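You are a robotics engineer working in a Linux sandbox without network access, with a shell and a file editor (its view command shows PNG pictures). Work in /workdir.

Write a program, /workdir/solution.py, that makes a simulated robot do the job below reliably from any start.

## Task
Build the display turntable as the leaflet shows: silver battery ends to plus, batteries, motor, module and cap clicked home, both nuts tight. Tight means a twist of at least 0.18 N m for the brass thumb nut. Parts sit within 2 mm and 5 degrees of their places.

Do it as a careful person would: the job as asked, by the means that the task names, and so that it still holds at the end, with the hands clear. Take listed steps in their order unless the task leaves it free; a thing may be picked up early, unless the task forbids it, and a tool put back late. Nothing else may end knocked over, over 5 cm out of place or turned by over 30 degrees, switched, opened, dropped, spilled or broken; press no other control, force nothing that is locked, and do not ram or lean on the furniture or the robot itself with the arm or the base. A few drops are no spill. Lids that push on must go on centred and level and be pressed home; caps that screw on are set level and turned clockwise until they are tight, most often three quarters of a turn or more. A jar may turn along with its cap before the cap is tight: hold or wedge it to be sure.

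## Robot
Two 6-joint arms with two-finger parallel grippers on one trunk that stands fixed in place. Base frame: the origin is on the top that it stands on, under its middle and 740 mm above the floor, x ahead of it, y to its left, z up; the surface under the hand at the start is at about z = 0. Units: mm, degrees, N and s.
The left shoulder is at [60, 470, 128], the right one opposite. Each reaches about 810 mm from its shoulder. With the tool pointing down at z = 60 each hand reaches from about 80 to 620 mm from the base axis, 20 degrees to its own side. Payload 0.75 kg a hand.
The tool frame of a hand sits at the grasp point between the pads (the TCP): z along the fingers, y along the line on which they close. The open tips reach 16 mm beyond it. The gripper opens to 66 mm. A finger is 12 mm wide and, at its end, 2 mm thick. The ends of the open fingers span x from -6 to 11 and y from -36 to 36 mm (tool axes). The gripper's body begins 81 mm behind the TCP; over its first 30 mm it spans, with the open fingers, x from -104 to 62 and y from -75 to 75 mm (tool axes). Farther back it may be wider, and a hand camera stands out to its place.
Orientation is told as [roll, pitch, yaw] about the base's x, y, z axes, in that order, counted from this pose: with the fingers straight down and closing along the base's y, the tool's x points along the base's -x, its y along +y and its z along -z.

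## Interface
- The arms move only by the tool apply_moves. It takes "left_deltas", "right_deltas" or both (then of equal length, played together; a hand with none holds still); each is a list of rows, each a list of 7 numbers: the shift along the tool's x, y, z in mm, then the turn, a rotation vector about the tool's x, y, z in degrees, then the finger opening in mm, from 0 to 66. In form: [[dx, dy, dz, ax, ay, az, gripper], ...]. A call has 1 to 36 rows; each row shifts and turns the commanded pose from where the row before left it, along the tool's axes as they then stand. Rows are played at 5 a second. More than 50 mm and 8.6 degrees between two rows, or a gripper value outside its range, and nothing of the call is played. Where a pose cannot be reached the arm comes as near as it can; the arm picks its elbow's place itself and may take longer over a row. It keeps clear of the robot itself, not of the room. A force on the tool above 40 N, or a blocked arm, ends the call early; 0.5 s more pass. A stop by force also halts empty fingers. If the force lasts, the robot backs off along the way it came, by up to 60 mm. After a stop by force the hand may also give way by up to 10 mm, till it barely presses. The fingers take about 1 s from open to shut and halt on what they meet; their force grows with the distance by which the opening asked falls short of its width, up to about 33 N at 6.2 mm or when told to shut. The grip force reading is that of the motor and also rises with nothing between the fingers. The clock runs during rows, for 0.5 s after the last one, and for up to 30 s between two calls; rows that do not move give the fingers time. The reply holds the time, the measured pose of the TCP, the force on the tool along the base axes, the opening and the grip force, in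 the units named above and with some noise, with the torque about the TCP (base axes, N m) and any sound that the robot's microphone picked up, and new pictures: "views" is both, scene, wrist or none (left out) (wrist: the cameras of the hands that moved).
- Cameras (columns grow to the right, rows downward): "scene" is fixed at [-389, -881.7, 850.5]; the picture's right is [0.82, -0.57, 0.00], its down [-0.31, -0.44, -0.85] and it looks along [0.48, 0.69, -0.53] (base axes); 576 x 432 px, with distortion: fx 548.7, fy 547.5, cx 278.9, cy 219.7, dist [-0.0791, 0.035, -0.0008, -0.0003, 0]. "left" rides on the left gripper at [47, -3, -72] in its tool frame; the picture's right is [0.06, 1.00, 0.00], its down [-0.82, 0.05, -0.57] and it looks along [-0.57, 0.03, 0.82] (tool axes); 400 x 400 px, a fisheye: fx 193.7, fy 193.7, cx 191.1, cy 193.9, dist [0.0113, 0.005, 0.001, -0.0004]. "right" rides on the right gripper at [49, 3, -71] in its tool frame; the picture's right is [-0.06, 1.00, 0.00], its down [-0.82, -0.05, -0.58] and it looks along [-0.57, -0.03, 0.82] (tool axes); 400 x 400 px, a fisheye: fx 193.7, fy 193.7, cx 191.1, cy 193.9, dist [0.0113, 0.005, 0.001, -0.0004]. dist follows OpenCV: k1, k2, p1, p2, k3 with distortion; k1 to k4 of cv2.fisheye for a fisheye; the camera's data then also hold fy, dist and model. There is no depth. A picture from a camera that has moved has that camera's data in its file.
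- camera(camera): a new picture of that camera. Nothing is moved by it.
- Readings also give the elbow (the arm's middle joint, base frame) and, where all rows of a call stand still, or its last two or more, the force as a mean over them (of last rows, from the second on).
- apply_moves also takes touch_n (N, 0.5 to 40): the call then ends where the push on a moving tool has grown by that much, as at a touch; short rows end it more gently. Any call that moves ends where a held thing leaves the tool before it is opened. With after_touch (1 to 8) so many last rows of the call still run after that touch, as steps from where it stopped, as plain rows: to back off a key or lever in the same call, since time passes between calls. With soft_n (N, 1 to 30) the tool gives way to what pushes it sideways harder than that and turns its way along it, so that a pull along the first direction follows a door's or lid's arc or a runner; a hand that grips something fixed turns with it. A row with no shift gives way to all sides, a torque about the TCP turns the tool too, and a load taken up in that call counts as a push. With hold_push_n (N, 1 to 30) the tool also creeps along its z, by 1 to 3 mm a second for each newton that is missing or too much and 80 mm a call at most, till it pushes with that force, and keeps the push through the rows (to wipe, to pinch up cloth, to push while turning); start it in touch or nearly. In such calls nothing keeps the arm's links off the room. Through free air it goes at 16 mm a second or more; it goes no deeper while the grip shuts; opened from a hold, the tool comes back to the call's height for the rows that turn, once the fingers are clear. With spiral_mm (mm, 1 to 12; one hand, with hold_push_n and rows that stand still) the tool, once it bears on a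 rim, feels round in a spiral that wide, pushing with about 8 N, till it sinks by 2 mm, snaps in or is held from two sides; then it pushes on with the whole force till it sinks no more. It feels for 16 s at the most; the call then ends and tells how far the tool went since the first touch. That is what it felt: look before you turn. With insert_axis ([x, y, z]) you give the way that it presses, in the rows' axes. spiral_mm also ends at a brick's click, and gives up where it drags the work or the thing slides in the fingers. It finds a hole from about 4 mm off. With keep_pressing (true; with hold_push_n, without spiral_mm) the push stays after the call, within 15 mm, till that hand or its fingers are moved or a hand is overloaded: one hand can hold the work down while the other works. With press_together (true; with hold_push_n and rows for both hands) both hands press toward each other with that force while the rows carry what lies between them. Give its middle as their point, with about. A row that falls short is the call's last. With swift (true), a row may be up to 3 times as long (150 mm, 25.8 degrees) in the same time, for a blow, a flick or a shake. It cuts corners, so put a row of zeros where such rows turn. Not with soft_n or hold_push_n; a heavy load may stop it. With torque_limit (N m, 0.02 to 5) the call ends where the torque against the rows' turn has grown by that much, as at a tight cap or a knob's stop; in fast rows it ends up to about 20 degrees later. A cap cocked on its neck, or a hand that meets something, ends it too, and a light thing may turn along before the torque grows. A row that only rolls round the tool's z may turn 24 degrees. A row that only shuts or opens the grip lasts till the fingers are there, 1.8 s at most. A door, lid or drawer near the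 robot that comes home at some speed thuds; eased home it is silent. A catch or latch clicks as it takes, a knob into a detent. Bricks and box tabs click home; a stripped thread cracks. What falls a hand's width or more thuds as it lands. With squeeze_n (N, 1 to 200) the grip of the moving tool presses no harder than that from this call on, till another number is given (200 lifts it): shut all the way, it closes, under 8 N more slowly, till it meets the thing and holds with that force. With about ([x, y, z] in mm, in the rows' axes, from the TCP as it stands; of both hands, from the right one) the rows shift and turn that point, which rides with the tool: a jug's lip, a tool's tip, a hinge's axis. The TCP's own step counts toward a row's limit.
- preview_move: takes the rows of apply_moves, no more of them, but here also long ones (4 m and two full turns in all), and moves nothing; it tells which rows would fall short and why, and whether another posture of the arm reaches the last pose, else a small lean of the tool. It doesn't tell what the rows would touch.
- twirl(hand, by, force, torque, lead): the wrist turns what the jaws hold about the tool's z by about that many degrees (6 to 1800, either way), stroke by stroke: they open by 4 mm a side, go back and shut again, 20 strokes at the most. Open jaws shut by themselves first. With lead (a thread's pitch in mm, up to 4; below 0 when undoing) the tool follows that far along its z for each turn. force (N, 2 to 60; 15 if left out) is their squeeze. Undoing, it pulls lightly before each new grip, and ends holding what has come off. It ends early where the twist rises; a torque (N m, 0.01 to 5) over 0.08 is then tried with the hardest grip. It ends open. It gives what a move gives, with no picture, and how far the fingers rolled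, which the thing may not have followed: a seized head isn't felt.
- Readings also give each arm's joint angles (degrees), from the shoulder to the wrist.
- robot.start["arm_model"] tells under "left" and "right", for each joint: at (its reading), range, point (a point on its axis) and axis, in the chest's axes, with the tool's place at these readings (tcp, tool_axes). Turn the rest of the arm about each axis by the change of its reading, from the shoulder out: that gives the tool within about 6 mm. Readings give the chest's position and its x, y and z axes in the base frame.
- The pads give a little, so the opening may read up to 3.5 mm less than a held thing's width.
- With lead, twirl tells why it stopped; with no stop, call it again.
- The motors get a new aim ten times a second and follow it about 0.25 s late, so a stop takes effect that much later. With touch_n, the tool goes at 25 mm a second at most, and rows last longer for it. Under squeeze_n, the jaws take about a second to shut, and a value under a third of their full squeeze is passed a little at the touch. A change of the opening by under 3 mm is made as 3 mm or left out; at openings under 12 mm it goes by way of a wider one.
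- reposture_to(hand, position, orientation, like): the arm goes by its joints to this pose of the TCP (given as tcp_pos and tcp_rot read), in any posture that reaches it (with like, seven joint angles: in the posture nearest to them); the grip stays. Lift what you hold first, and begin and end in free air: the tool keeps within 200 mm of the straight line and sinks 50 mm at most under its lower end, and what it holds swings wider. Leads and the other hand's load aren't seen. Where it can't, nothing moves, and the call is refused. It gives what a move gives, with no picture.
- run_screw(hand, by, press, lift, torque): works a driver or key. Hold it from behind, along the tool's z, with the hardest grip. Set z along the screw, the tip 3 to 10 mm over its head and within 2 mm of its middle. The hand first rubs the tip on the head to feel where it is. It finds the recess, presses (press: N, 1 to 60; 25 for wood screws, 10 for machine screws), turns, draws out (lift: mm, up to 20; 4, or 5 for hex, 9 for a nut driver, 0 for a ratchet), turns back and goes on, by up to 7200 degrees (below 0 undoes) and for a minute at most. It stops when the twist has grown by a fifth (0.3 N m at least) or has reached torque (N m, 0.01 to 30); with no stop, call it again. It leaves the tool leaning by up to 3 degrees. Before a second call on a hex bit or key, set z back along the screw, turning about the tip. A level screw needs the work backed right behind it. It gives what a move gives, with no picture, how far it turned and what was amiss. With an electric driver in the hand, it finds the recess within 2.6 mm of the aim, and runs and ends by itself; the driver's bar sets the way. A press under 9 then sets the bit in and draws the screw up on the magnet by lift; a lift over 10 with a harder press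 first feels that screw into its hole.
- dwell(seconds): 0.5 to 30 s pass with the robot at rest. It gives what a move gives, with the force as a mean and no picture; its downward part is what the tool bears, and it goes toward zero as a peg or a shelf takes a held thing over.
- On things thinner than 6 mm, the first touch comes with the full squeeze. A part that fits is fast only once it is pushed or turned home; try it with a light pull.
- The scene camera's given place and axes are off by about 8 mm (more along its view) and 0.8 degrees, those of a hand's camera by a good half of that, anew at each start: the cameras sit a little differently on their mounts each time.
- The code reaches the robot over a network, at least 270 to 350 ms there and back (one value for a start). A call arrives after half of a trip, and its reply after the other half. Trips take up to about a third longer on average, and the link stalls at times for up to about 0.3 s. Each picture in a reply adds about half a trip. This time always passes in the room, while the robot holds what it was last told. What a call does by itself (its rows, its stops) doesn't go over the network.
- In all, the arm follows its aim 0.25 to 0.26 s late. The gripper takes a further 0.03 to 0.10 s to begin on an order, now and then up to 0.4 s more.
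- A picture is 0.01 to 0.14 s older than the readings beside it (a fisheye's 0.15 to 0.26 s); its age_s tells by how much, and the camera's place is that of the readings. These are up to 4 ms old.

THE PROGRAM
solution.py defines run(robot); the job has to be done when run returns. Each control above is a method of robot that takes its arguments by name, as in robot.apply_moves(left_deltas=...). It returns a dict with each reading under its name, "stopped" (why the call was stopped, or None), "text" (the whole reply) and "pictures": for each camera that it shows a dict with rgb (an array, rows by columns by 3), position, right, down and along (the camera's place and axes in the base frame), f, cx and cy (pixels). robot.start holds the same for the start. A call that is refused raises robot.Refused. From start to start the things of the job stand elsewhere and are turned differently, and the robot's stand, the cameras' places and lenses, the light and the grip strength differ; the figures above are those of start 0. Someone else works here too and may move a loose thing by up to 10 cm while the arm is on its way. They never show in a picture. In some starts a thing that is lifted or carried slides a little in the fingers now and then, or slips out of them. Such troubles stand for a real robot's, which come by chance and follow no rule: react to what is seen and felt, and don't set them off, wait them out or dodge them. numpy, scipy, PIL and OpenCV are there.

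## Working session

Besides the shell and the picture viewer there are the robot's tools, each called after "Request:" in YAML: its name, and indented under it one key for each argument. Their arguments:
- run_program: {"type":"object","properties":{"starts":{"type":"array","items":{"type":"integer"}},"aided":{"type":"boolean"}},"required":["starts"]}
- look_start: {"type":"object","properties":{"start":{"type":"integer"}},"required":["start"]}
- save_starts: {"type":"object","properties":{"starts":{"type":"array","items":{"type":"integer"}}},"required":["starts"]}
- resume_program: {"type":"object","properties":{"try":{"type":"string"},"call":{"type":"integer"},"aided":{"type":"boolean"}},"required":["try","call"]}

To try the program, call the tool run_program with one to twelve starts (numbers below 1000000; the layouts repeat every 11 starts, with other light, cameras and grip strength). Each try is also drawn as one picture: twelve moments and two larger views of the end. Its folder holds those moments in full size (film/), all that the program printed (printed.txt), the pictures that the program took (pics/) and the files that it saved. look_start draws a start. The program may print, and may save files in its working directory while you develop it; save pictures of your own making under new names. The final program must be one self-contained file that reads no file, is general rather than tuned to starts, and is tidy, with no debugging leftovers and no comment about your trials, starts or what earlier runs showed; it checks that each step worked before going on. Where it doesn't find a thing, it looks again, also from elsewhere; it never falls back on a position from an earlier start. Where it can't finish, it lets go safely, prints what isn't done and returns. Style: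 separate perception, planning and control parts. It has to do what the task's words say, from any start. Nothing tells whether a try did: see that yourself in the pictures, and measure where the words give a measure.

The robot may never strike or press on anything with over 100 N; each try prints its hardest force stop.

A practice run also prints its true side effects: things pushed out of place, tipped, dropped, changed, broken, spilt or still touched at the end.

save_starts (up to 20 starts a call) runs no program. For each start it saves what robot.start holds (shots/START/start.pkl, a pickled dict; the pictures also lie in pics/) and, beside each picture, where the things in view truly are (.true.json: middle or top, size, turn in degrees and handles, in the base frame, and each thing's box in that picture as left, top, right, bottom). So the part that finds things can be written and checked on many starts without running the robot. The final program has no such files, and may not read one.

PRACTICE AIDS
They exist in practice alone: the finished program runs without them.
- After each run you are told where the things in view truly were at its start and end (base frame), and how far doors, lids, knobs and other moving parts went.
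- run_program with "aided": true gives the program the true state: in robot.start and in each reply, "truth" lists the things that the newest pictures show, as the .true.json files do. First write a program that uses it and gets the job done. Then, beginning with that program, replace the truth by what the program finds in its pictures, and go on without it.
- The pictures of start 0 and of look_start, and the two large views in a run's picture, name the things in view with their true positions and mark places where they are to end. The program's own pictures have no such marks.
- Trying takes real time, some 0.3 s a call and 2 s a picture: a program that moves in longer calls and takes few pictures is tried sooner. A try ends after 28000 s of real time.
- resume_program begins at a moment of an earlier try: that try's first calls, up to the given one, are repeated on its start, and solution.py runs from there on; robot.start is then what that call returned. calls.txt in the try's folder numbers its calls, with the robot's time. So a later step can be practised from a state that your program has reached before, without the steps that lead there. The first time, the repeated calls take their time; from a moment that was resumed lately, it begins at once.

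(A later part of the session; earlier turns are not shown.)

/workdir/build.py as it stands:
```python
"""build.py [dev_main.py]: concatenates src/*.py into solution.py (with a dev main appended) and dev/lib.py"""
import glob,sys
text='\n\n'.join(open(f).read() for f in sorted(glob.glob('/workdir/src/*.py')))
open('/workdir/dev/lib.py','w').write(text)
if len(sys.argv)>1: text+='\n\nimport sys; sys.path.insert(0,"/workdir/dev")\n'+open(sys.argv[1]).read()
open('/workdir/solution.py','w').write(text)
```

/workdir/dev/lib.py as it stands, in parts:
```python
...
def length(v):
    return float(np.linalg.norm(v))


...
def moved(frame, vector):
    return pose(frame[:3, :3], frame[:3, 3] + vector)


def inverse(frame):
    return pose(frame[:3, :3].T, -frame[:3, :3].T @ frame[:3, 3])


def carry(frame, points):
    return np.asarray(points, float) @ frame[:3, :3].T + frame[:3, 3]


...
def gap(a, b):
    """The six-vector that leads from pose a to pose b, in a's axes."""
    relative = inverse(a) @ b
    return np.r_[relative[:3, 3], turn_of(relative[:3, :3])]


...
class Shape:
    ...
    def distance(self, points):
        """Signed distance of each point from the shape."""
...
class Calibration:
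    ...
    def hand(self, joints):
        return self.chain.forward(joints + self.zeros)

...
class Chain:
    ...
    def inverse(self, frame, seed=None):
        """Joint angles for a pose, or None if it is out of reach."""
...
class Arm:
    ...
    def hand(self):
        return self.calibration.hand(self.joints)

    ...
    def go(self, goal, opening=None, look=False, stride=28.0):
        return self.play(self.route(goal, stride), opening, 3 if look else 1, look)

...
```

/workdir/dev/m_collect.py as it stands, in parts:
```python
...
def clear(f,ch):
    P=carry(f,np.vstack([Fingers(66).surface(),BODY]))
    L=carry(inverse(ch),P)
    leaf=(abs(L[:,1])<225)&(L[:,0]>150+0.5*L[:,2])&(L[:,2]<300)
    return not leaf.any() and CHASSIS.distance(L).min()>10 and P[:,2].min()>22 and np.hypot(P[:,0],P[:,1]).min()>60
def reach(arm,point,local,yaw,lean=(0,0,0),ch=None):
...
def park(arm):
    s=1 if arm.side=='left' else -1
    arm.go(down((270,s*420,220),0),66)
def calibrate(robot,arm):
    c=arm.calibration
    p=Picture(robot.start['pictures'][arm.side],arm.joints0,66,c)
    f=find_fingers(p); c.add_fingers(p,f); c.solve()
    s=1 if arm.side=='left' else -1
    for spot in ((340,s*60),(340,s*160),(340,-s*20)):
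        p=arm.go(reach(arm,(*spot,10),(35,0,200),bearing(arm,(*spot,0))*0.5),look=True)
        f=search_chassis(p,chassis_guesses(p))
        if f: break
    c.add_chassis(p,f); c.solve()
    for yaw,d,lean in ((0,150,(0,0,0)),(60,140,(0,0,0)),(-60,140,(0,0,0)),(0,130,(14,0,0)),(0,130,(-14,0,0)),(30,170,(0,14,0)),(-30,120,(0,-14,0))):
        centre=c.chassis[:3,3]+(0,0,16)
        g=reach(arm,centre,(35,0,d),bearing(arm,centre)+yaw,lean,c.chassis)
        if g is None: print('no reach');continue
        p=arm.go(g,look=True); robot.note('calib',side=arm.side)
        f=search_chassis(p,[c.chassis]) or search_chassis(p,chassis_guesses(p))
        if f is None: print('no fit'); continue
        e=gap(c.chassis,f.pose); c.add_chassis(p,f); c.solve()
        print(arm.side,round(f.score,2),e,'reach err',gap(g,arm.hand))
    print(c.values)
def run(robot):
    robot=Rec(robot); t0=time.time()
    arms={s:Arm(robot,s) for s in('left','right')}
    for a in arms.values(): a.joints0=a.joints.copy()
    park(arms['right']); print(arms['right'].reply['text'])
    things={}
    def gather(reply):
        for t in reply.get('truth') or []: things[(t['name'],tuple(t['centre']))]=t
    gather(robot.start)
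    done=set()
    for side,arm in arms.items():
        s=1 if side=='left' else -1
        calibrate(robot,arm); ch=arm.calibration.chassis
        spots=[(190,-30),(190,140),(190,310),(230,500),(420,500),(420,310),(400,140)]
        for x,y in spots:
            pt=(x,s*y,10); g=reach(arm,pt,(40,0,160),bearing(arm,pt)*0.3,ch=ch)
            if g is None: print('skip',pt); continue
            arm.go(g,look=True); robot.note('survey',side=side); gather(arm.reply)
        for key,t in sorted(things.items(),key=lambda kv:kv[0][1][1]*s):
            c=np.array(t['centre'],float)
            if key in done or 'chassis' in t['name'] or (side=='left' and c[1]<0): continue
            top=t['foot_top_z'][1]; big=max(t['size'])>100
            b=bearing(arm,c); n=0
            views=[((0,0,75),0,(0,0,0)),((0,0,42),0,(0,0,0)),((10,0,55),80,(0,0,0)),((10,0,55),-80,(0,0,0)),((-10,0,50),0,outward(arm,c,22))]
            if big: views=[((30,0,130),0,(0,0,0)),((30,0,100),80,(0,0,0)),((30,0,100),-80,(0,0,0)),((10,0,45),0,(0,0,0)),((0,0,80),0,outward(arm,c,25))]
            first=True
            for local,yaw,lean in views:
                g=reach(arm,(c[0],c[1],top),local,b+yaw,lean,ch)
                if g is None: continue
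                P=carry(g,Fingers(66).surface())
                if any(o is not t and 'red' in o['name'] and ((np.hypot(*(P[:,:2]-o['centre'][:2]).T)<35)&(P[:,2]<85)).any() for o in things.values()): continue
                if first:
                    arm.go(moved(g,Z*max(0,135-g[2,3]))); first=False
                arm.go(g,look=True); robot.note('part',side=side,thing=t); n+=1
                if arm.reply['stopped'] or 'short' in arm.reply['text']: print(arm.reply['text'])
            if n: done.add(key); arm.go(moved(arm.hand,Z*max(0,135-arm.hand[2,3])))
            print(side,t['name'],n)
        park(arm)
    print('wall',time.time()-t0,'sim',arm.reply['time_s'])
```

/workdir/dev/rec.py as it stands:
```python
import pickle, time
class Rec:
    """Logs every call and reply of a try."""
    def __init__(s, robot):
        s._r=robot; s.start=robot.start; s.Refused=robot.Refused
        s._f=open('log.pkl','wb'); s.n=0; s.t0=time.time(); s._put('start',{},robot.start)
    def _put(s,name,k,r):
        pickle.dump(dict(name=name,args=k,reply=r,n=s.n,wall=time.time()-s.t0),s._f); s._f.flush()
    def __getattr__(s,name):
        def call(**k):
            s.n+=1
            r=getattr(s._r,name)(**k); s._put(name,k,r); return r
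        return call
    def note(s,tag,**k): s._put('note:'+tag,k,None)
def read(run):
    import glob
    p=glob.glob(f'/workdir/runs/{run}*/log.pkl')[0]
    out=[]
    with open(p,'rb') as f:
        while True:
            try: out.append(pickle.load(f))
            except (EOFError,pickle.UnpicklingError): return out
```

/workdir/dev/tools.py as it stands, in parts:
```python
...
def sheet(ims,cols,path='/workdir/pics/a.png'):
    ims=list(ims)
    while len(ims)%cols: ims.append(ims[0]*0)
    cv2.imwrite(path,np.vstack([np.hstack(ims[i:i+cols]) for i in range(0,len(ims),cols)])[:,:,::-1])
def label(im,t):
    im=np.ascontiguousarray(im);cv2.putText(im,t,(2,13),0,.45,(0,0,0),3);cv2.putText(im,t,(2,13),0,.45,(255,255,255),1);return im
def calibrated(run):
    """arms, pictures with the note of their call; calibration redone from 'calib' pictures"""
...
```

View /workdir/pics/b.png

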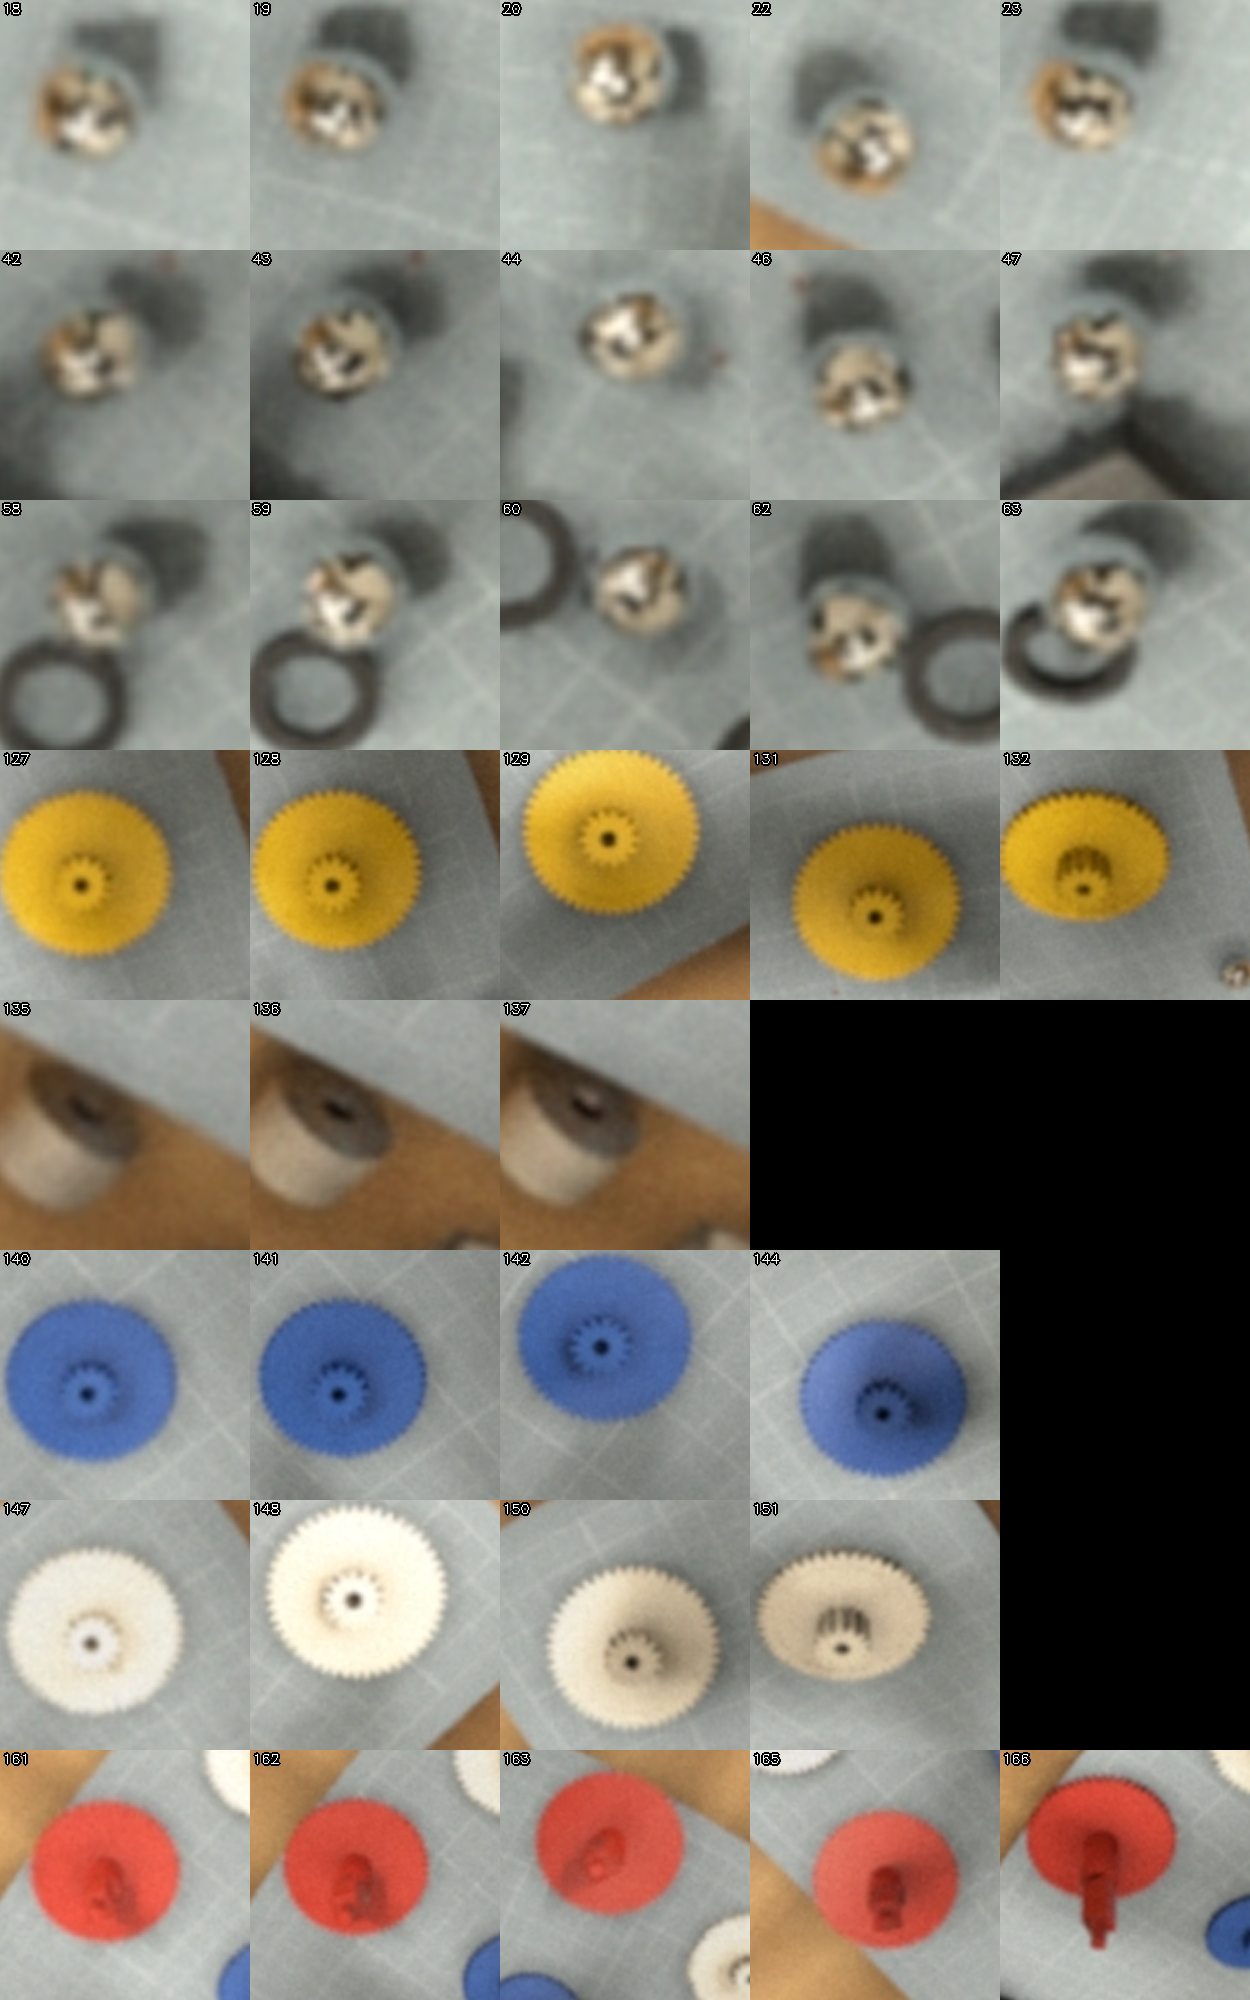

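View /workdir/pics/a.png

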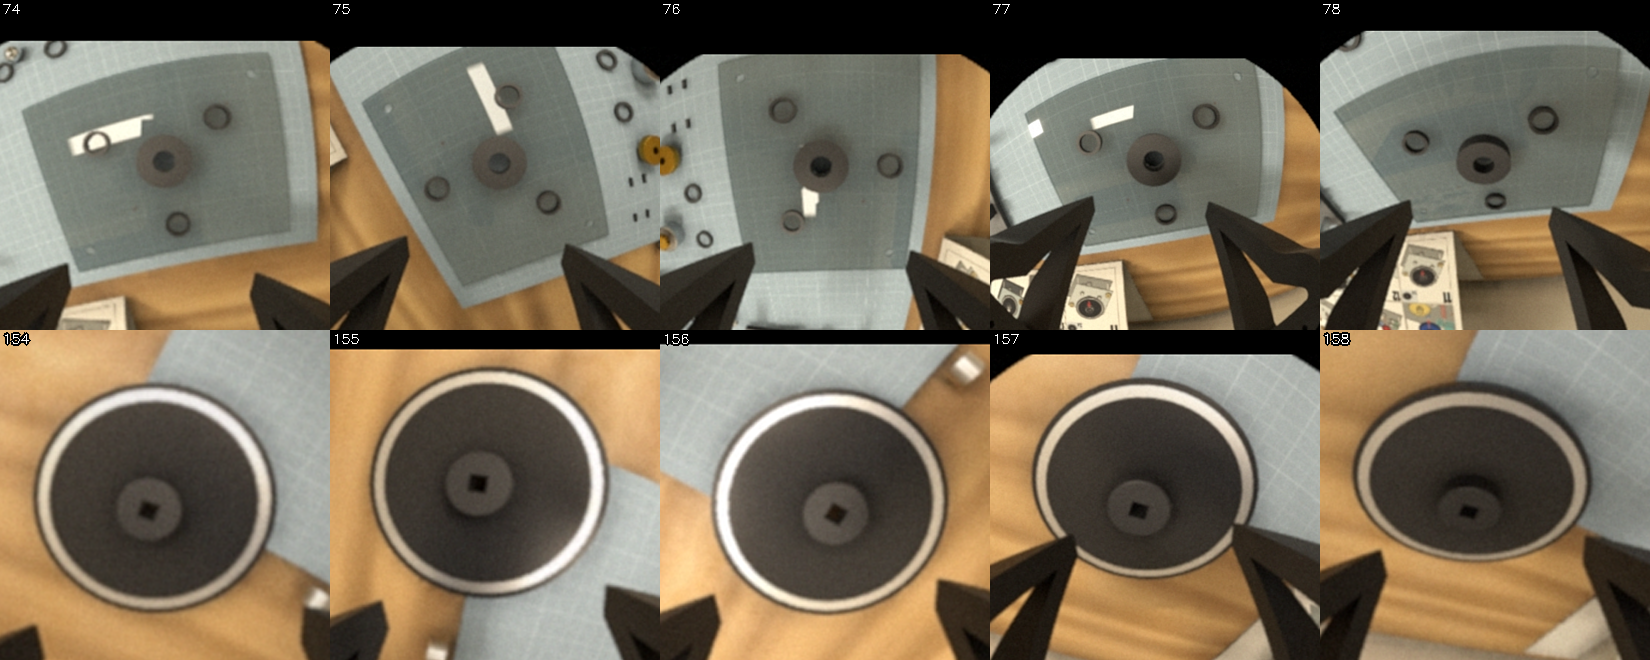

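```bash
cd /workdir && python3 - <<'E'
s=open('dev/m_collect.py').read()
s=s.replace("if key in done or 'chassis' in t['name'] or (side=='left' and c[1]<0): continue","if key in done or not any(w in t['name'] for w in('gear','ball','battery','nut','motor','module','cap','plate','platter')) or c[1]<-520 or (side=='left' and c[1]<0) or (side=='right' and c[1]>=0): continue\n            if any(k[0]==key[0] and length(np.subtract(k[1],key[1]))<6 for k in done): continue")
s=s.replace("""                if first:
                    arm.go(moved(g,Z*max(0,135-g[2,3]))); first=False
""","""                if first or abs(yaw)+abs(last)>0:
                    near=np.abs(carry(inverse(ch),c)[:2]-0).tolist()
                    if first or (near[0]<160 and near[1]<180) or any('red' in o['name'] and length(c[:2]-o['centre'][:2])<110 for o in things.values()):
                        if not first: arm.go(moved(arm.hand,Z*max(0,125-arm.hand[2,3])))
                        arm.go(moved(g,Z*max(0,130-g[2,3])))
                    first=False
                last=yaw
""")
s=s.replace("first=True\n","first=True; last=0\n")
s=s.replace("CHASSIS.distance(L).min()>10","CHASSIS.distance(L).min()>14")
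s=s.replace("spots=[(190,-30),(190,140),(190,310),(230,500),(420,500),(420,310),(400,140)]","cx=ch[0,3]; spots=[(cx-130,0),(cx-130,170),(cx-130,340),(cx-110,510),(cx+80,480),(cx+80,320),(cx+80,160)] if s>0 else [(cx-130,0),(cx-130,170),(cx-130,340),(cx+90,380),(cx+90,200)]")
s=s.replace("park(arms['right']); print(arms['right'].reply['text'])","park(arms['right'])")
s=s.replace("print(arm.side,round(f.score,2),e,'reach err',gap(g,arm.hand))","pass").replace("            print(side,t['name'],n)\n","")
s=s.replace("((0,150,(0,0,0)),(60,140,(0,0,0)),(-60,140,(0,0,0)),(0,130,(14,0,0)),(0,130,(-14,0,0)),(30,170,(0,14,0)),(-30,120,(0,-14,0)))","((0,150,(0,0,0)),(70,140,(0,0,0)),(140,140,(0,0,0)),(-70,140,(0,0,0)),(-140,140,(0,0,0)),(0,130,(20*s,0,0)),(0,130,(-20*s,0,0)),(30,170,(0,14,0)),(-30,120,(0,-24,0)))")
open('dev/m_collect.py','w').write(s)
E
python3 build.py dev/m_collect.py && python3 -c "import solution"
```

```text
(no output)
```

Request:
run_program:
  starts: [12,13,14,15,16,17,18,19,20,21]
  aided: true

```text
start 12: the program ran to its end; ended at 644 s after 201 calls; force stops 0; side effects: none; picture: runs/010_start12/film.png
truly, at the start (base frame, mm): white gear middle [517.0, -288.0, 16.0], turned 86.0 degrees; yellow gear middle [225.0, -63.0, 17.0], turned 19.0 degrees; blue gear middle [228.0, -137.0, 17.0], turned -9.0 degrees; red drive gear middle [382.0, -257.0, 39.0], turned -45.0 degrees; clear top plate middle [423.0, 385.0, 18.0], turned -90.0 degrees; steel ball middle [202.0, 93.0, 7.0], turned 99.0 degrees; steel ball middle [246.0, 240.0, 17.0], turned -90.0 degrees; steel ball middle [238.0, 303.0, 17.0], turned 110.0 degrees; black platter middle [418.0, -115.0, 19.0], turned -90.0 degrees; green battery middle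 [308.0, 249.0, 17.0], turned 150.0 degrees; green battery middle [203.0, 197.0, 7.0], turned -88.0 degrees; brass thumb nut middle [257.0, 140.0, 17.0], turned -126.0 degrees; brass thumb nut middle [288.0, -100.0, 17.0], turned 127.0 degrees; round motor middle [247.0, 410.0, 22.0], turned -13.0 degrees; speed module middle [241.0, 18.0, 19.0], turned 39.0 degrees; silver centre cap middle [319.0, -154.0, 17.0], turned 151.0 degrees
truly, at the end (base frame, mm): white gear middle [517.0, -288.0, 16.0], turned 86.0 degrees; yellow gear middle [225.0, -63.0, 17.0], turned 19.0 degrees; blue gear middle [228.0, -137.0, 17.0], turned -9.0 degrees; red drive gear middle [382.0, -257.0, 39.0], turned -45.0 degrees; clear top plate middle [423.0, 385.0, 18.0], turned -90.0 degrees; steel ball middle [202.0, 93.0, 7.0], turned 99.0 degrees; steel ball middle [246.0, 240.0, 17.0], turned -90.0 degrees; steel ball middle [238.0, 303.0, 17.0], turned 110.0 degrees; black platter middle [418.0, -115.0, 19.0], turned -90.0 degrees; green battery middle [308.0, 249.0, 17.0], turned 150.0 degrees; green battery middle [203.0, 197.0, 7.0], turned -88.0 degrees; brass thumb nut middle [257.0, 140.0, 17.0], turned -126.0 degrees; brass thumb nut middle [288.0, -100.0, 17.0], turned 127.0 degrees; round motor middle [247.0, 410.0, 22.0], turned -13.0 degrees; speed module middle [241.0, 18.0, 19.0], turned 39.0 degrees; silver centre cap middle [319.0, -154.0, 17.0], turned 151.0 degrees
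[  0.     0.42  -0.08  -1.71   2.25   2.87  -0.81   0.53  -2.87   0.3    0.39   0.33 358.43 112.52   0.73]
no reach
no reach
no reach
[  0.     0.59  -0.15  -2.81   1.95  -2.14   0.49  -1.3   -5.73  -0.57   0.17  -0.01 365.74 103.37  -1.09]
wall 276.60504937171936 sim 644.3

start 13: the program ran to its end; ended at 623 s after 185 calls; force stops 0; side effects: none; picture: runs/010_start13/film.png
truly, at the start (base frame, mm): white gear middle [272.0, -208.0, 17.0], turned -14.0 degrees; yellow gear middle [217.0, -131.0, 17.0], turned 87.0 degrees; blue gear middle [443.0, -332.0, 17.0], turned 150.0 degrees; red drive gear middle [358.0, -348.0, 39.0], turned -90.0 degrees; clear top plate middle [423.0, 285.0, 18.0], turned -90.0 degrees; steel ball middle [302.0, 315.0, 17.0], turned -150.0 degrees; steel ball middle [247.0, 137.0, 17.0], turned 128.0 degrees; black platter middle [418.0, -215.0, 19.0], turned -90.0 degrees; green battery middle [248.0, 458.0, 7.0], turned -1.0 degrees; green battery middle [255.0, 355.0, 17.0], turned -90.0 degrees; brass thumb nut middle [206.0, 75.0, 11.0], turned -21.0 degrees; brass thumb nut middle [205.0, -209.0, 11.0], turned 115.0 degrees; round motor middle [286.0, 229.0, 22.0], turned -134.0 degrees; speed module middle [383.0, 417.0, 16.0], turned 77.0 degrees; silver centre cap middle [501.0, -401.0, 11.0], turned 76.0 degrees; turntable chassis middle [363.0, 10.0, 47.0], turned -90.0 degrees
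truly, at the end (base frame, mm): white gear middle [272.0, -208.0, 17.0], turned -14.0 degrees; yellow gear middle [217.0, -131.0, 17.0], turned 87.0 degrees; blue gear middle [443.0, -332.0, 17.0], turned 150.0 degrees; red drive gear middle [358.0, -348.0, 39.0], turned -90.0 degrees; clear top plate middle [423.0, 285.0, 18.0], turned -90.0 degrees; black platter middle [418.0, -215.0, 19.0], turned -90.0 degrees; green battery middle [248.0, 458.0, 7.0], turned -1.0 degrees; green battery middle [255.0, 355.0, 17.0], turned -90.0 degrees; brass thumb nut middle [206.0, 75.0, 11.0], turned -21.0 degrees; brass thumb nut middle [205.0, -209.0, 11.0], turned 115.0 degrees; round motor middle [286.0, 229.0, 22.0], turned -134.0 degrees; speed module middle [383.0, 417.0, 16.0], turned 77.0 degrees; silver centre cap middle [501.0, -401.0, 11.0], turned 76.0 degrees; needle oil bottle middle [325.0, -694.0, 31.0], turned -90.0 degrees; yellow paint bottle middle [381.0, -694.0, 41.0], turned -90.0 degrees; green paint bottle middle [381.0, -752.0, 41.0], turned -90.0 degrees
no reach
[  0.     0.57  -0.06   0.72   0.87  -1.67   1.36  -2.77  -1.94   0.34   0.31   0.04 357.51   7.3   -0.46]
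no reach
[  0.     0.54  -0.2    2.66   0.81  -2.96  -0.26  -2.35   8.89   0.06   0.06  -0.25 353.06  17.46   1.11]
wall 267.7989423274994 sim 622.6

start 14: the program ran to its end; ended at 625 s after 188 calls; force stops 0; side effects: none; picture: runs/010_start14/film.png
truly, at the start (base frame, mm): white gear middle [213.0, -395.0, 17.0], turned -90.0 degrees; yellow gear middle [207.0, -180.0, 17.0], turned 25.0 degrees; blue gear middle [235.0, -311.0, 17.0], turned -5.0 degrees; red drive gear middle [477.0, -430.0, 36.0], turned 32.0 degrees; clear top plate middle [433.0, 306.0, 18.0], turned -171.0 degrees; steel ball middle [433.0, 192.0, 17.0], turned 55.0 degrees; steel ball middle [203.0, 112.0, 17.0], turned -179.0 degrees; steel ball middle [401.0, 193.0, 17.0], turned -162.0 degrees; black platter middle [368.0, -265.0, 19.0], turned -90.0 degrees; green battery middle [229.0, 351.0, 17.0], turned -179.0 degrees; green battery middle [191.0, 273.0, 19.0], turned 27.0 degrees; brass thumb nut middle [308.0, 148.0, 17.0], turned 23.0 degrees; brass thumb nut middle [273.0, 104.0, 17.0], turned -87.0 degrees; round motor middle [222.0, 172.0, 22.0], turned 51.0 degrees; speed module middle [174.0, 72.0, 19.0], turned -123.0 degrees; silver centre cap middle [332.0, -388.0, 17.0], turned 36.0 degrees
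truly, at the end (base frame, mm): white gear middle [213.0, -395.0, 17.0], turned -90.0 degrees; yellow gear middle [207.0, -180.0, 17.0], turned 25.0 degrees; blue gear middle [235.0, -311.0, 17.0], turned -5.0 degrees; red drive gear middle [477.0, -430.0, 36.0], turned 32.0 degrees; clear top plate middle [433.0, 306.0, 18.0], turned -171.0 degrees; steel ball middle [433.0, 192.0, 17.0], turned 55.0 degrees; steel ball middle [203.0, 112.0, 17.0], turned -179.0 degrees; steel ball middle [401.0, 193.0, 17.0], turned -162.0 degrees; black platter middle [368.0, -265.0, 19.0], turned -90.0 degrees; green battery middle [229.0, 351.0, 17.0], turned -179.0 degrees; green battery middle [191.0, 273.0, 19.0], turned 27.0 degrees; brass thumb nut middle [308.0, 148.0, 17.0], turned 23.0 degrees; brass thumb nut middle [273.0, 104.0, 17.0], turned -87.0 degrees; round motor middle [222.0, 172.0, 22.0], turned 51.0 degrees; speed module middle [174.0, 72.0, 19.0], turned -123.0 degrees; silver centre cap middle [332.0, -388.0, 17.0], turned 36.0 degrees
no reach
[  0.     0.51  -0.34   0.63  -0.57  -2.95  -2.86  -6.48   5.18  -0.15   0.18   0.18 314.06 -41.52  -0.15]
[  0.     0.52   0.19  -2.47   1.79   1.88   2.24  -4.74   8.21  -0.33   0.4    0.09 311.02 -44.6   -0.39]
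wall 266.04352378845215 sim 624.4

start 15: the program ran to its end; ended at 595 s after 176 calls; force stops 0; side effects: none; picture: runs/010_start15/film.png
truly, at the start (base frame, mm): white gear middle [349.0, -186.0, 17.0], turned -80.0 degrees; yellow gear middle [168.0, -155.0, 17.0], turned -155.0 degrees; blue gear middle [226.0, -228.0, 17.0], turned -72.0 degrees; red drive gear middle [317.0, -301.0, 39.0], turned 100.0 degrees; clear top plate middle [373.0, 335.0, 18.0], turned -90.0 degrees; steel ball middle [267.0, 452.0, 17.0], turned -16.0 degrees; steel ball middle [163.0, 95.0, 17.0], turned 37.0 degrees; steel ball middle [239.0, 294.0, 17.0], turned -116.0 degrees; black platter middle [451.0, -330.0, 19.0], turned 169.0 degrees; green battery middle [164.0, 203.0, 17.0], turned 8.0 degrees; green battery middle [134.0, 153.0, 7.0], turned -92.0 degrees; brass thumb nut middle [242.0, 185.0, 17.0], turned -114.0 degrees; brass thumb nut middle [187.0, -8.0, 17.0], turned -135.0 degrees; round motor middle [188.0, 346.0, 22.0], turned 131.0 degrees; speed module middle [212.0, 467.0, 16.0], turned 78.0 degrees; silver centre cap middle [450.0, -198.0, 17.0], turned -35.0 degrees
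truly, at the end (base frame, mm): white gear middle [349.0, -186.0, 17.0], turned -80.0 degrees; yellow gear middle [168.0, -155.0, 17.0], turned -155.0 degrees; blue gear middle [226.0, -228.0, 17.0], turned -72.0 degrees; red drive gear middle [317.0, -301.0, 39.0], turned 100.0 degrees; clear top plate middle [373.0, 335.0, 18.0], turned -90.0 degrees; steel ball middle [267.0, 452.0, 17.0], turned -16.0 degrees; steel ball middle [163.0, 95.0, 17.0], turned 37.0 degrees; steel ball middle [239.0, 294.0, 17.0], turned -116.0 degrees; black platter middle [451.0, -330.0, 19.0], turned 169.0 degrees; green battery middle [164.0, 203.0, 17.0], turned 8.0 degrees; green battery middle [134.0, 153.0, 7.0], turned -92.0 degrees; brass thumb nut middle [242.0, 185.0, 17.0], turned -114.0 degrees; brass thumb nut middle [187.0, -8.0, 17.0], turned -135.0 degrees; round motor middle [188.0, 346.0, 22.0], turned 131.0 degrees; speed module middle [212.0, 467.0, 16.0], turned 78.0 degrees; silver centre cap middle [450.0, -198.0, 17.0], turned -35.0 degrees
[  0.     0.55   0.25  -3.45  -1.99   0.69   0.49  -5.75   3.17  -0.39   0.07  -0.19 325.58  66.45   0.6 ]
no reach
[  0.     0.69   0.52  -2.23   0.29  -1.22   2.1    6.92  10.25  -0.2    0.15   0.46 314.71  55.3   -0.32]
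wall 245.11271357536316 sim 595.2

start 16: the program ran to its end; ended at 636 s after 200 calls; force stops 0; side effects: none; picture: runs/010_start16/film.png
truly, at the start (base frame, mm): white gear middle [243.0, -73.0, 17.0], turned -168.0 degrees; yellow gear middle [208.0, -146.0, 15.0], turned -131.0 degrees; blue gear middle [337.0, -271.0, 17.0], turned -20.0 degrees; red drive gear middle [351.0, -141.0, 39.0], turned -39.0 degrees; clear top plate middle [460.0, 339.0, 18.0], turned 178.0 degrees; steel ball middle [260.0, 63.0, 17.0], turned -13.0 degrees; steel ball middle [314.0, 145.0, 17.0], turned 155.0 degrees; steel ball middle [346.0, 161.0, 17.0], turned 14.0 degrees; black platter middle [505.0, -367.0, 19.0], turned 18.0 degrees; green battery middle [280.0, 284.0, 17.0], turned -148.0 degrees; green battery middle [214.0, 396.0, 17.0], turned -137.0 degrees; brass thumb nut middle [237.0, 263.0, 17.0], turned -41.0 degrees; brass thumb nut middle [214.0, 159.0, 17.0], turned 102.0 degrees; round motor middle [250.0, 100.0, 22.0], turned -91.0 degrees; speed module middle [279.0, 422.0, 9.0], turned -3.0 degrees; silver centre cap middle [265.0, -400.0, 11.0], turned -20.0 degrees
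truly, at the end (base frame, mm): white gear middle [243.0, -73.0, 17.0], turned -168.0 degrees; yellow gear middle [208.0, -146.0, 15.0], turned -131.0 degrees; blue gear middle [337.0, -271.0, 17.0], turned -20.0 degrees; red drive gear middle [351.0, -141.0, 39.0], turned -39.0 degrees; clear top plate middle [460.0, 339.0, 18.0], turned 178.0 degrees; steel ball middle [260.0, 63.0, 17.0], turned -13.0 degrees; steel ball middle [314.0, 145.0, 17.0], turned 155.0 degrees; steel ball middle [346.0, 161.0, 17.0], turned 14.0 degrees; black platter middle [505.0, -367.0, 19.0], turned 18.0 degrees; green battery middle [280.0, 284.0, 17.0], turned -148.0 degrees; green battery middle [214.0, 396.0, 17.0], turned -137.0 degrees; brass thumb nut middle [237.0, 263.0, 17.0], turned -41.0 degrees; brass thumb nut middle [214.0, 159.0, 17.0], turned 102.0 degrees; round motor middle [250.0, 100.0, 22.0], turned -91.0 degrees; speed module middle [279.0, 422.0, 9.0], turned -3.0 degrees; silver centre cap middle [265.0, -400.0, 11.0], turned -20.0 degrees
no reach
[  0.     0.44  -0.23   2.7   -0.74  -0.9   -1.89  -6.71  11.28  -0.03   0.38   0.15 359.11   2.65  -1.27]
no reach
[  0.     0.44  -0.13   1.69  -1.34   1.41  -1.62   0.13  -1.81  -0.39  -0.07  -0.06 362.58  16.07   0.63]
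wall 257.5781829357147 sim 636.0

start 17: the program ran to its end; ended at 603 s after 194 calls; force stops 0; side effects: none; picture: runs/010_start17/film.png
truly, at the start (base frame, mm): white gear middle [205.0, -433.0, 17.0], turned 127.0 degrees; yellow gear middle [234.0, -191.0, 17.0], turned 45.0 degrees; blue gear middle [213.0, -310.0, 17.0], turned -90.0 degrees; red drive gear middle [342.0, -391.0, 39.0], turned -25.0 degrees; clear top plate middle [373.0, 235.0, 18.0], turned -90.0 degrees; steel ball middle [278.0, 359.0, 17.0], turned -75.0 degrees; steel ball middle [168.0, 334.0, 17.0], turned 150.0 degrees; steel ball middle [152.0, -33.0, 7.0], turned 77.0 degrees; black platter middle [368.0, -265.0, 19.0], turned -90.0 degrees; green battery middle [209.0, 267.0, 17.0], turned 175.0 degrees; green battery middle [225.0, 334.0, 17.0], turned 92.0 degrees; brass thumb nut middle [305.0, 97.0, 17.0], turned -41.0 degrees; brass thumb nut middle [200.0, -119.0, 17.0], turned 120.0 degrees; round motor middle [185.0, 88.0, 22.0], turned 16.0 degrees; speed module middle [179.0, 174.0, 19.0], turned 167.0 degrees; silver centre cap middle [457.0, -413.0, 17.0], turned 50.0 degrees
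truly, at the end (base frame, mm): white gear middle [205.0, -433.0, 17.0], turned 127.0 degrees; yellow gear middle [234.0, -191.0, 17.0], turned 45.0 degrees; blue gear middle [213.0, -310.0, 17.0], turned -90.0 degrees; red drive gear middle [342.0, -391.0, 39.0], turned -25.0 degrees; clear top plate middle [373.0, 235.0, 18.0], turned -90.0 degrees; steel ball middle [278.0, 359.0, 17.0], turned -75.0 degrees; steel ball middle [168.0, 334.0, 17.0], turned 150.0 degrees; steel ball middle [152.0, -33.0, 7.0], turned 77.0 degrees; black platter middle [368.0, -265.0, 19.0], turned -90.0 degrees; green battery middle [209.0, 267.0, 17.0], turned 175.0 degrees; green battery middle [225.0, 334.0, 17.0], turned 92.0 degrees; brass thumb nut middle [305.0, 97.0, 17.0], turned -41.0 degrees; brass thumb nut middle [200.0, -119.0, 17.0], turned 120.0 degrees; round motor middle [185.0, 88.0, 22.0], turned 16.0 degrees; speed module middle [179.0, 174.0, 19.0], turned 167.0 degrees; silver centre cap middle [457.0, -413.0, 17.0], turned 50.0 degrees
no reach
[  0.     0.86  -0.5   -2.96  -2.75  -1.96   4.08   2.05   5.7    0.09   0.11   0.14 330.75 -33.22   0.79]
[  0.     0.54  -0.04  -0.8   -0.42   0.07   1.34  -2.21  -3.65  -0.01   0.32   0.21 316.13 -40.75   0.07]
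wall 270.74608159065247 sim 602.7

start 18: the program ran to its end; ended at 640 s after 193 calls; force stops 0; side effects: none; picture: runs/010_start18/film.png
truly, at the start (base frame, mm): white gear middle [270.0, -298.0, 15.0], turned -121.0 degrees; yellow gear middle [224.0, -137.0, 17.0], turned -127.0 degrees; blue gear middle [257.0, -219.0, 17.0], turned -113.0 degrees; red drive gear middle [401.0, -243.0, 39.0], turned 79.0 degrees; clear top plate middle [493.0, 419.0, 18.0], turned -173.0 degrees; steel ball middle [252.0, 285.0, 17.0], turned 171.0 degrees; steel ball middle [220.0, 277.0, 17.0], turned 20.0 degrees; steel ball middle [240.0, 30.0, 17.0], turned 88.0 degrees; black platter middle [418.0, -115.0, 19.0], turned -90.0 degrees; green battery middle [304.0, 552.0, 7.0], turned -148.0 degrees; green battery middle [309.0, 425.0, 17.0], turned -6.0 degrees; brass thumb nut middle [220.0, 323.0, 17.0], turned -65.0 degrees; brass thumb nut middle [278.0, -47.0, 17.0], turned -43.0 degrees; round motor middle [219.0, 453.0, 22.0], turned 105.0 degrees; speed module middle [361.0, 249.0, 19.0], turned -105.0 degrees; silver centre cap middle [496.0, -242.0, 17.0], turned -69.0 degrees
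truly, at the end (base frame, mm): white gear middle [270.0, -298.0, 15.0], turned -121.0 degrees; yellow gear middle [224.0, -137.0, 17.0], turned -127.0 degrees; blue gear middle [257.0, -219.0, 17.0], turned -113.0 degrees; red drive gear middle [401.0, -243.0, 39.0], turned 79.0 degrees; clear top plate middle [493.0, 419.0, 18.0], turned -173.0 degrees; steel ball middle [240.0, 30.0, 17.0], turned 88.0 degrees; black platter middle [418.0, -115.0, 19.0], turned -90.0 degrees; green battery middle [304.0, 552.0, 7.0], turned -148.0 degrees; green battery middle [309.0, 425.0, 17.0], turned -6.0 degrees; brass thumb nut middle [220.0, 323.0, 17.0], turned -65.0 degrees; brass thumb nut middle [278.0, -47.0, 17.0], turned -43.0 degrees; round motor middle [219.0, 453.0, 22.0], turned 105.0 degrees; speed module middle [361.0, 249.0, 19.0], turned -105.0 degrees; silver centre cap middle [496.0, -242.0, 17.0], turned -69.0 degrees; needle oil bottle middle [325.0, -594.0, 31.0], turned -90.0 degrees; yellow paint bottle middle [381.0, -594.0, 41.0], turned -90.0 degrees
[  0.     0.48   0.13   1.25   0.45  -0.79   0.46  -4.82   1.75   0.21   0.3    0.22 358.04 106.4   -0.53]
no reach
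no reach
no reach
[  0.     0.94  -0.46   2.93  -1.37  -1.64   0.64  -1.79  -5.21  -0.62   0.22   0.3  357.76 118.17   1.51]
wall 259.3314836025238 sim 639.6

start 19: the program ran to its end; ended at 635 s after 196 calls; force stops 0; side effects: none; picture: runs/010_start19/film.png
truly, at the start (base frame, mm): white gear middle [286.0, -273.0, 17.0], turned 76.0 degrees; yellow gear middle [202.0, -33.0, 14.0], turned 154.0 degrees; blue gear middle [508.0, -254.0, 17.0], turned -112.0 degrees; red drive gear middle [382.0, -266.0, 39.0], turned 158.0 degrees; clear top plate middle [496.0, 440.0, 18.0], turned 3.0 degrees; steel ball middle [235.0, 426.0, 17.0], turned 172.0 degrees; steel ball middle [113.0, 144.0, 7.0], turned -82.0 degrees; steel ball middle [206.0, 240.0, 7.0], turned 117.0 degrees; black platter middle [347.0, -72.0, 19.0], turned 88.0 degrees; green battery middle [325.0, 249.0, 17.0], turned 3.0 degrees; green battery middle [251.0, 567.0, 7.0], turned 168.0 degrees; brass thumb nut middle [217.0, 186.0, 17.0], turned 124.0 degrees; brass thumb nut middle [285.0, 370.0, 17.0], turned -91.0 degrees; round motor middle [258.0, 259.0, 22.0], turned 104.0 degrees; speed module middle [228.0, 315.0, 19.0], turned -50.0 degrees; silver centre cap middle [271.0, -208.0, 17.0], turned -104.0 degrees
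truly, at the end (base frame, mm): white gear middle [286.0, -273.0, 17.0], turned 76.0 degrees; yellow gear middle [202.0, -33.0, 14.0], turned 154.0 degrees; blue gear middle [508.0, -254.0, 17.0], turned -112.0 degrees; red drive gear middle [382.0, -266.0, 39.0], turned 158.0 degrees; clear top plate middle [496.0, 440.0, 18.0], turned 3.0 degrees; steel ball middle [235.0, 426.0, 17.0], turned 172.0 degrees; steel ball middle [113.0, 144.0, 7.0], turned -82.0 degrees; steel ball middle [206.0, 240.0, 7.0], turned 117.0 degrees; black platter middle [347.0, -72.0, 19.0], turned 88.0 degrees; green battery middle [325.0, 249.0, 17.0], turned 3.0 degrees; green battery middle [251.0, 567.0, 7.0], turned 168.0 degrees; brass thumb nut middle [217.0, 186.0, 17.0], turned 124.0 degrees; brass thumb nut middle [285.0, 370.0, 17.0], turned -91.0 degrees; round motor middle [258.0, 259.0, 22.0], turned 104.0 degrees; speed module middle [228.0, 315.0, 19.0], turned -50.0 degrees; silver centre cap middle [271.0, -208.0, 17.0], turned -104.0 degrees
[  0.     0.59  -0.14  -0.6    2.37   3.67   3.07  -2.99   4.01  -0.06  -0.06  -0.13 357.13 110.25   0.42]
no reach
no reach
no reach
[  0.     0.56  -0.37   3.05   2.13  -2.65   0.24  -3.02  -9.42  -0.1    0.04   0.19 346.81 118.25   0.78]
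wall 263.1822054386139 sim 634.6

start 20: the program ran to its end; ended at 651 s after 205 calls; force stops 0; side effects: none; picture: runs/010_start20/film.png
truly, at the start (base frame, mm): white gear middle [284.0, -236.0, 17.0], turned 71.0 degrees; yellow gear middle [240.0, 6.0, 17.0], turned 96.0 degrees; blue gear middle [226.0, -135.0, 17.0], turned 89.0 degrees; red drive gear middle [356.0, -302.0, 37.0], turned 174.0 degrees; clear top plate middle [423.0, 385.0, 18.0], turned -90.0 degrees; steel ball middle [335.0, 241.0, 17.0], turned 148.0 degrees; steel ball middle [204.0, 87.0, 7.0], turned -14.0 degrees; steel ball middle [301.0, 235.0, 17.0], turned 162.0 degrees; black platter middle [418.0, -115.0, 19.0], turned -90.0 degrees; green battery middle [325.0, 470.0, 17.0], turned -81.0 degrees; green battery middle [223.0, 292.0, 17.0], turned 152.0 degrees; brass thumb nut middle [311.0, -20.0, 17.0], turned 33.0 degrees; brass thumb nut middle [206.0, 202.0, 12.0], turned 66.0 degrees; round motor middle [233.0, 354.0, 22.0], turned 126.0 degrees; speed module middle [207.0, 438.0, 16.0], turned -44.0 degrees; silver centre cap middle [434.0, -278.0, 17.0], turned -104.0 degrees
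truly, at the end (base frame, mm): white gear middle [284.0, -236.0, 17.0], turned 71.0 degrees; yellow gear middle [240.0, 6.0, 17.0], turned 96.0 degrees; blue gear middle [226.0, -135.0, 17.0], turned 89.0 degrees; red drive gear middle [356.0, -302.0, 37.0], turned 174.0 degrees; clear top plate middle [423.0, 385.0, 18.0], turned -90.0 degrees; steel ball middle [335.0, 241.0, 17.0], turned 148.0 degrees; steel ball middle [301.0, 235.0, 17.0], turned 162.0 degrees; black platter middle [418.0, -115.0, 19.0], turned -90.0 degrees; green battery middle [325.0, 470.0, 17.0], turned -81.0 degrees; green battery middle [223.0, 292.0, 17.0], turned 152.0 degrees; brass thumb nut middle [311.0, -20.0, 17.0], turned 33.0 degrees; brass thumb nut middle [206.0, 202.0, 12.0], turned 66.0 degrees; round motor middle [233.0, 354.0, 22.0], turned 126.0 degrees; speed module middle [207.0, 438.0, 16.0], turned -44.0 degrees; silver centre cap middle [434.0, -278.0, 17.0], turned -104.0 degrees; needle oil bottle middle [325.0, -594.0, 31.0], turned -90.0 degrees
[  0.     0.84  -0.13  -5.1   -2.03  -1.34  -2.54  -5.1    2.7    0.22   0.4    0.3  379.98 121.74   1.51]
no reach
no reach
[  0.     0.63  -0.76   0.75  -0.46  -1.09  -4.11   3.31  -5.57  -0.44   0.1    0.   364.36 112.56  -0.06]
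wall 273.23805975914 sim 650.4

start 21: the program ran to its end; ended at 630 s after 193 calls; force stops 0; side effects: none; picture: runs/010_start21/film.png
truly, at the start (base frame, mm): white gear middle [266.0, -382.0, 17.0], turned -93.0 degrees; yellow gear middle [181.0, -132.0, 17.0], turned -110.0 degrees; blue gear middle [171.0, -275.0, 17.0], turned -70.0 degrees; red drive gear middle [358.0, -399.0, 39.0], turned -70.0 degrees; clear top plate middle [360.0, 353.0, 18.0], turned 95.0 degrees; steel ball middle [438.0, 225.0, 17.0], turned -39.0 degrees; steel ball middle [270.0, 102.0, 17.0], turned 60.0 degrees; steel ball middle [232.0, 105.0, 17.0], turned 136.0 degrees; black platter middle [388.0, -279.0, 19.0], turned -179.0 degrees; green battery middle [211.0, 161.0, 17.0], turned 38.0 degrees; green battery middle [375.0, 206.0, 17.0], turned -89.0 degrees; brass thumb nut middle [165.0, 32.0, 17.0], turned -81.0 degrees; brass thumb nut middle [245.0, -262.0, 17.0], turned -60.0 degrees; round motor middle [309.0, 154.0, 22.0], turned 24.0 degrees; speed module middle [154.0, 198.0, 15.0], turned 169.0 degrees; silver centre cap middle [434.0, -413.0, 17.0], turned 171.0 degrees
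truly, at the end (base frame, mm): white gear middle [266.0, -382.0, 17.0], turned -93.0 degrees; yellow gear middle [181.0, -132.0, 17.0], turned -110.0 degrees; blue gear middle [171.0, -275.0, 17.0], turned -70.0 degrees; red drive gear middle [358.0, -399.0, 39.0], turned -70.0 degrees; clear top plate middle [360.0, 353.0, 18.0], turned 95.0 degrees; steel ball middle [438.0, 225.0, 17.0], turned -39.0 degrees; steel ball middle [270.0, 102.0, 17.0], turned 60.0 degrees; steel ball middle [232.0, 105.0, 17.0], turned 136.0 degrees; black platter middle [388.0, -279.0, 19.0], turned -179.0 degrees; green battery middle [211.0, 161.0, 17.0], turned 38.0 degrees; green battery middle [375.0, 206.0, 17.0], turned -89.0 degrees; brass thumb nut middle [165.0, 32.0, 17.0], turned -81.0 degrees; brass thumb nut middle [245.0, -262.0, 17.0], turned -60.0 degrees; round motor middle [309.0, 154.0, 22.0], turned 24.0 degrees; speed module middle [154.0, 198.0, 15.0], turned 169.0 degrees; silver centre cap middle [434.0, -413.0, 17.0], turned 171.0 degrees
no reach
[  0.     0.35   0.37   0.27   0.03   5.69  -0.71  -2.05   1.95   0.37   0.13  -0.09 310.19 -40.68  -0.2 ]
[  0.     0.32  -0.02   2.04   1.86   2.61  -1.91  -5.53  -1.22   0.31  -0.17  -0.37 301.11 -34.84   0.86]
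wall 256.20030546188354 sim 629.5
```

```bash
cd /workdir
cd dev && cat > t15.py <<'E'
from tools import *
import sys
ims=[]
for s in range(12,22):
    arms,P=calibrated(f'010_start{s}')
    S=[p for p in P if p.tag=='survey']
    for p in (S[2],S[5],S[8],S[10]): ims.append(label(cv2.resize(p.rgb[:220],(400,220)),f'{s} {p.n}'))
sheet(ims,4)
E
time python3 t15.py
```

```text
real	1m4.525s
user	1m3.819s
sys	0m0.482s
```

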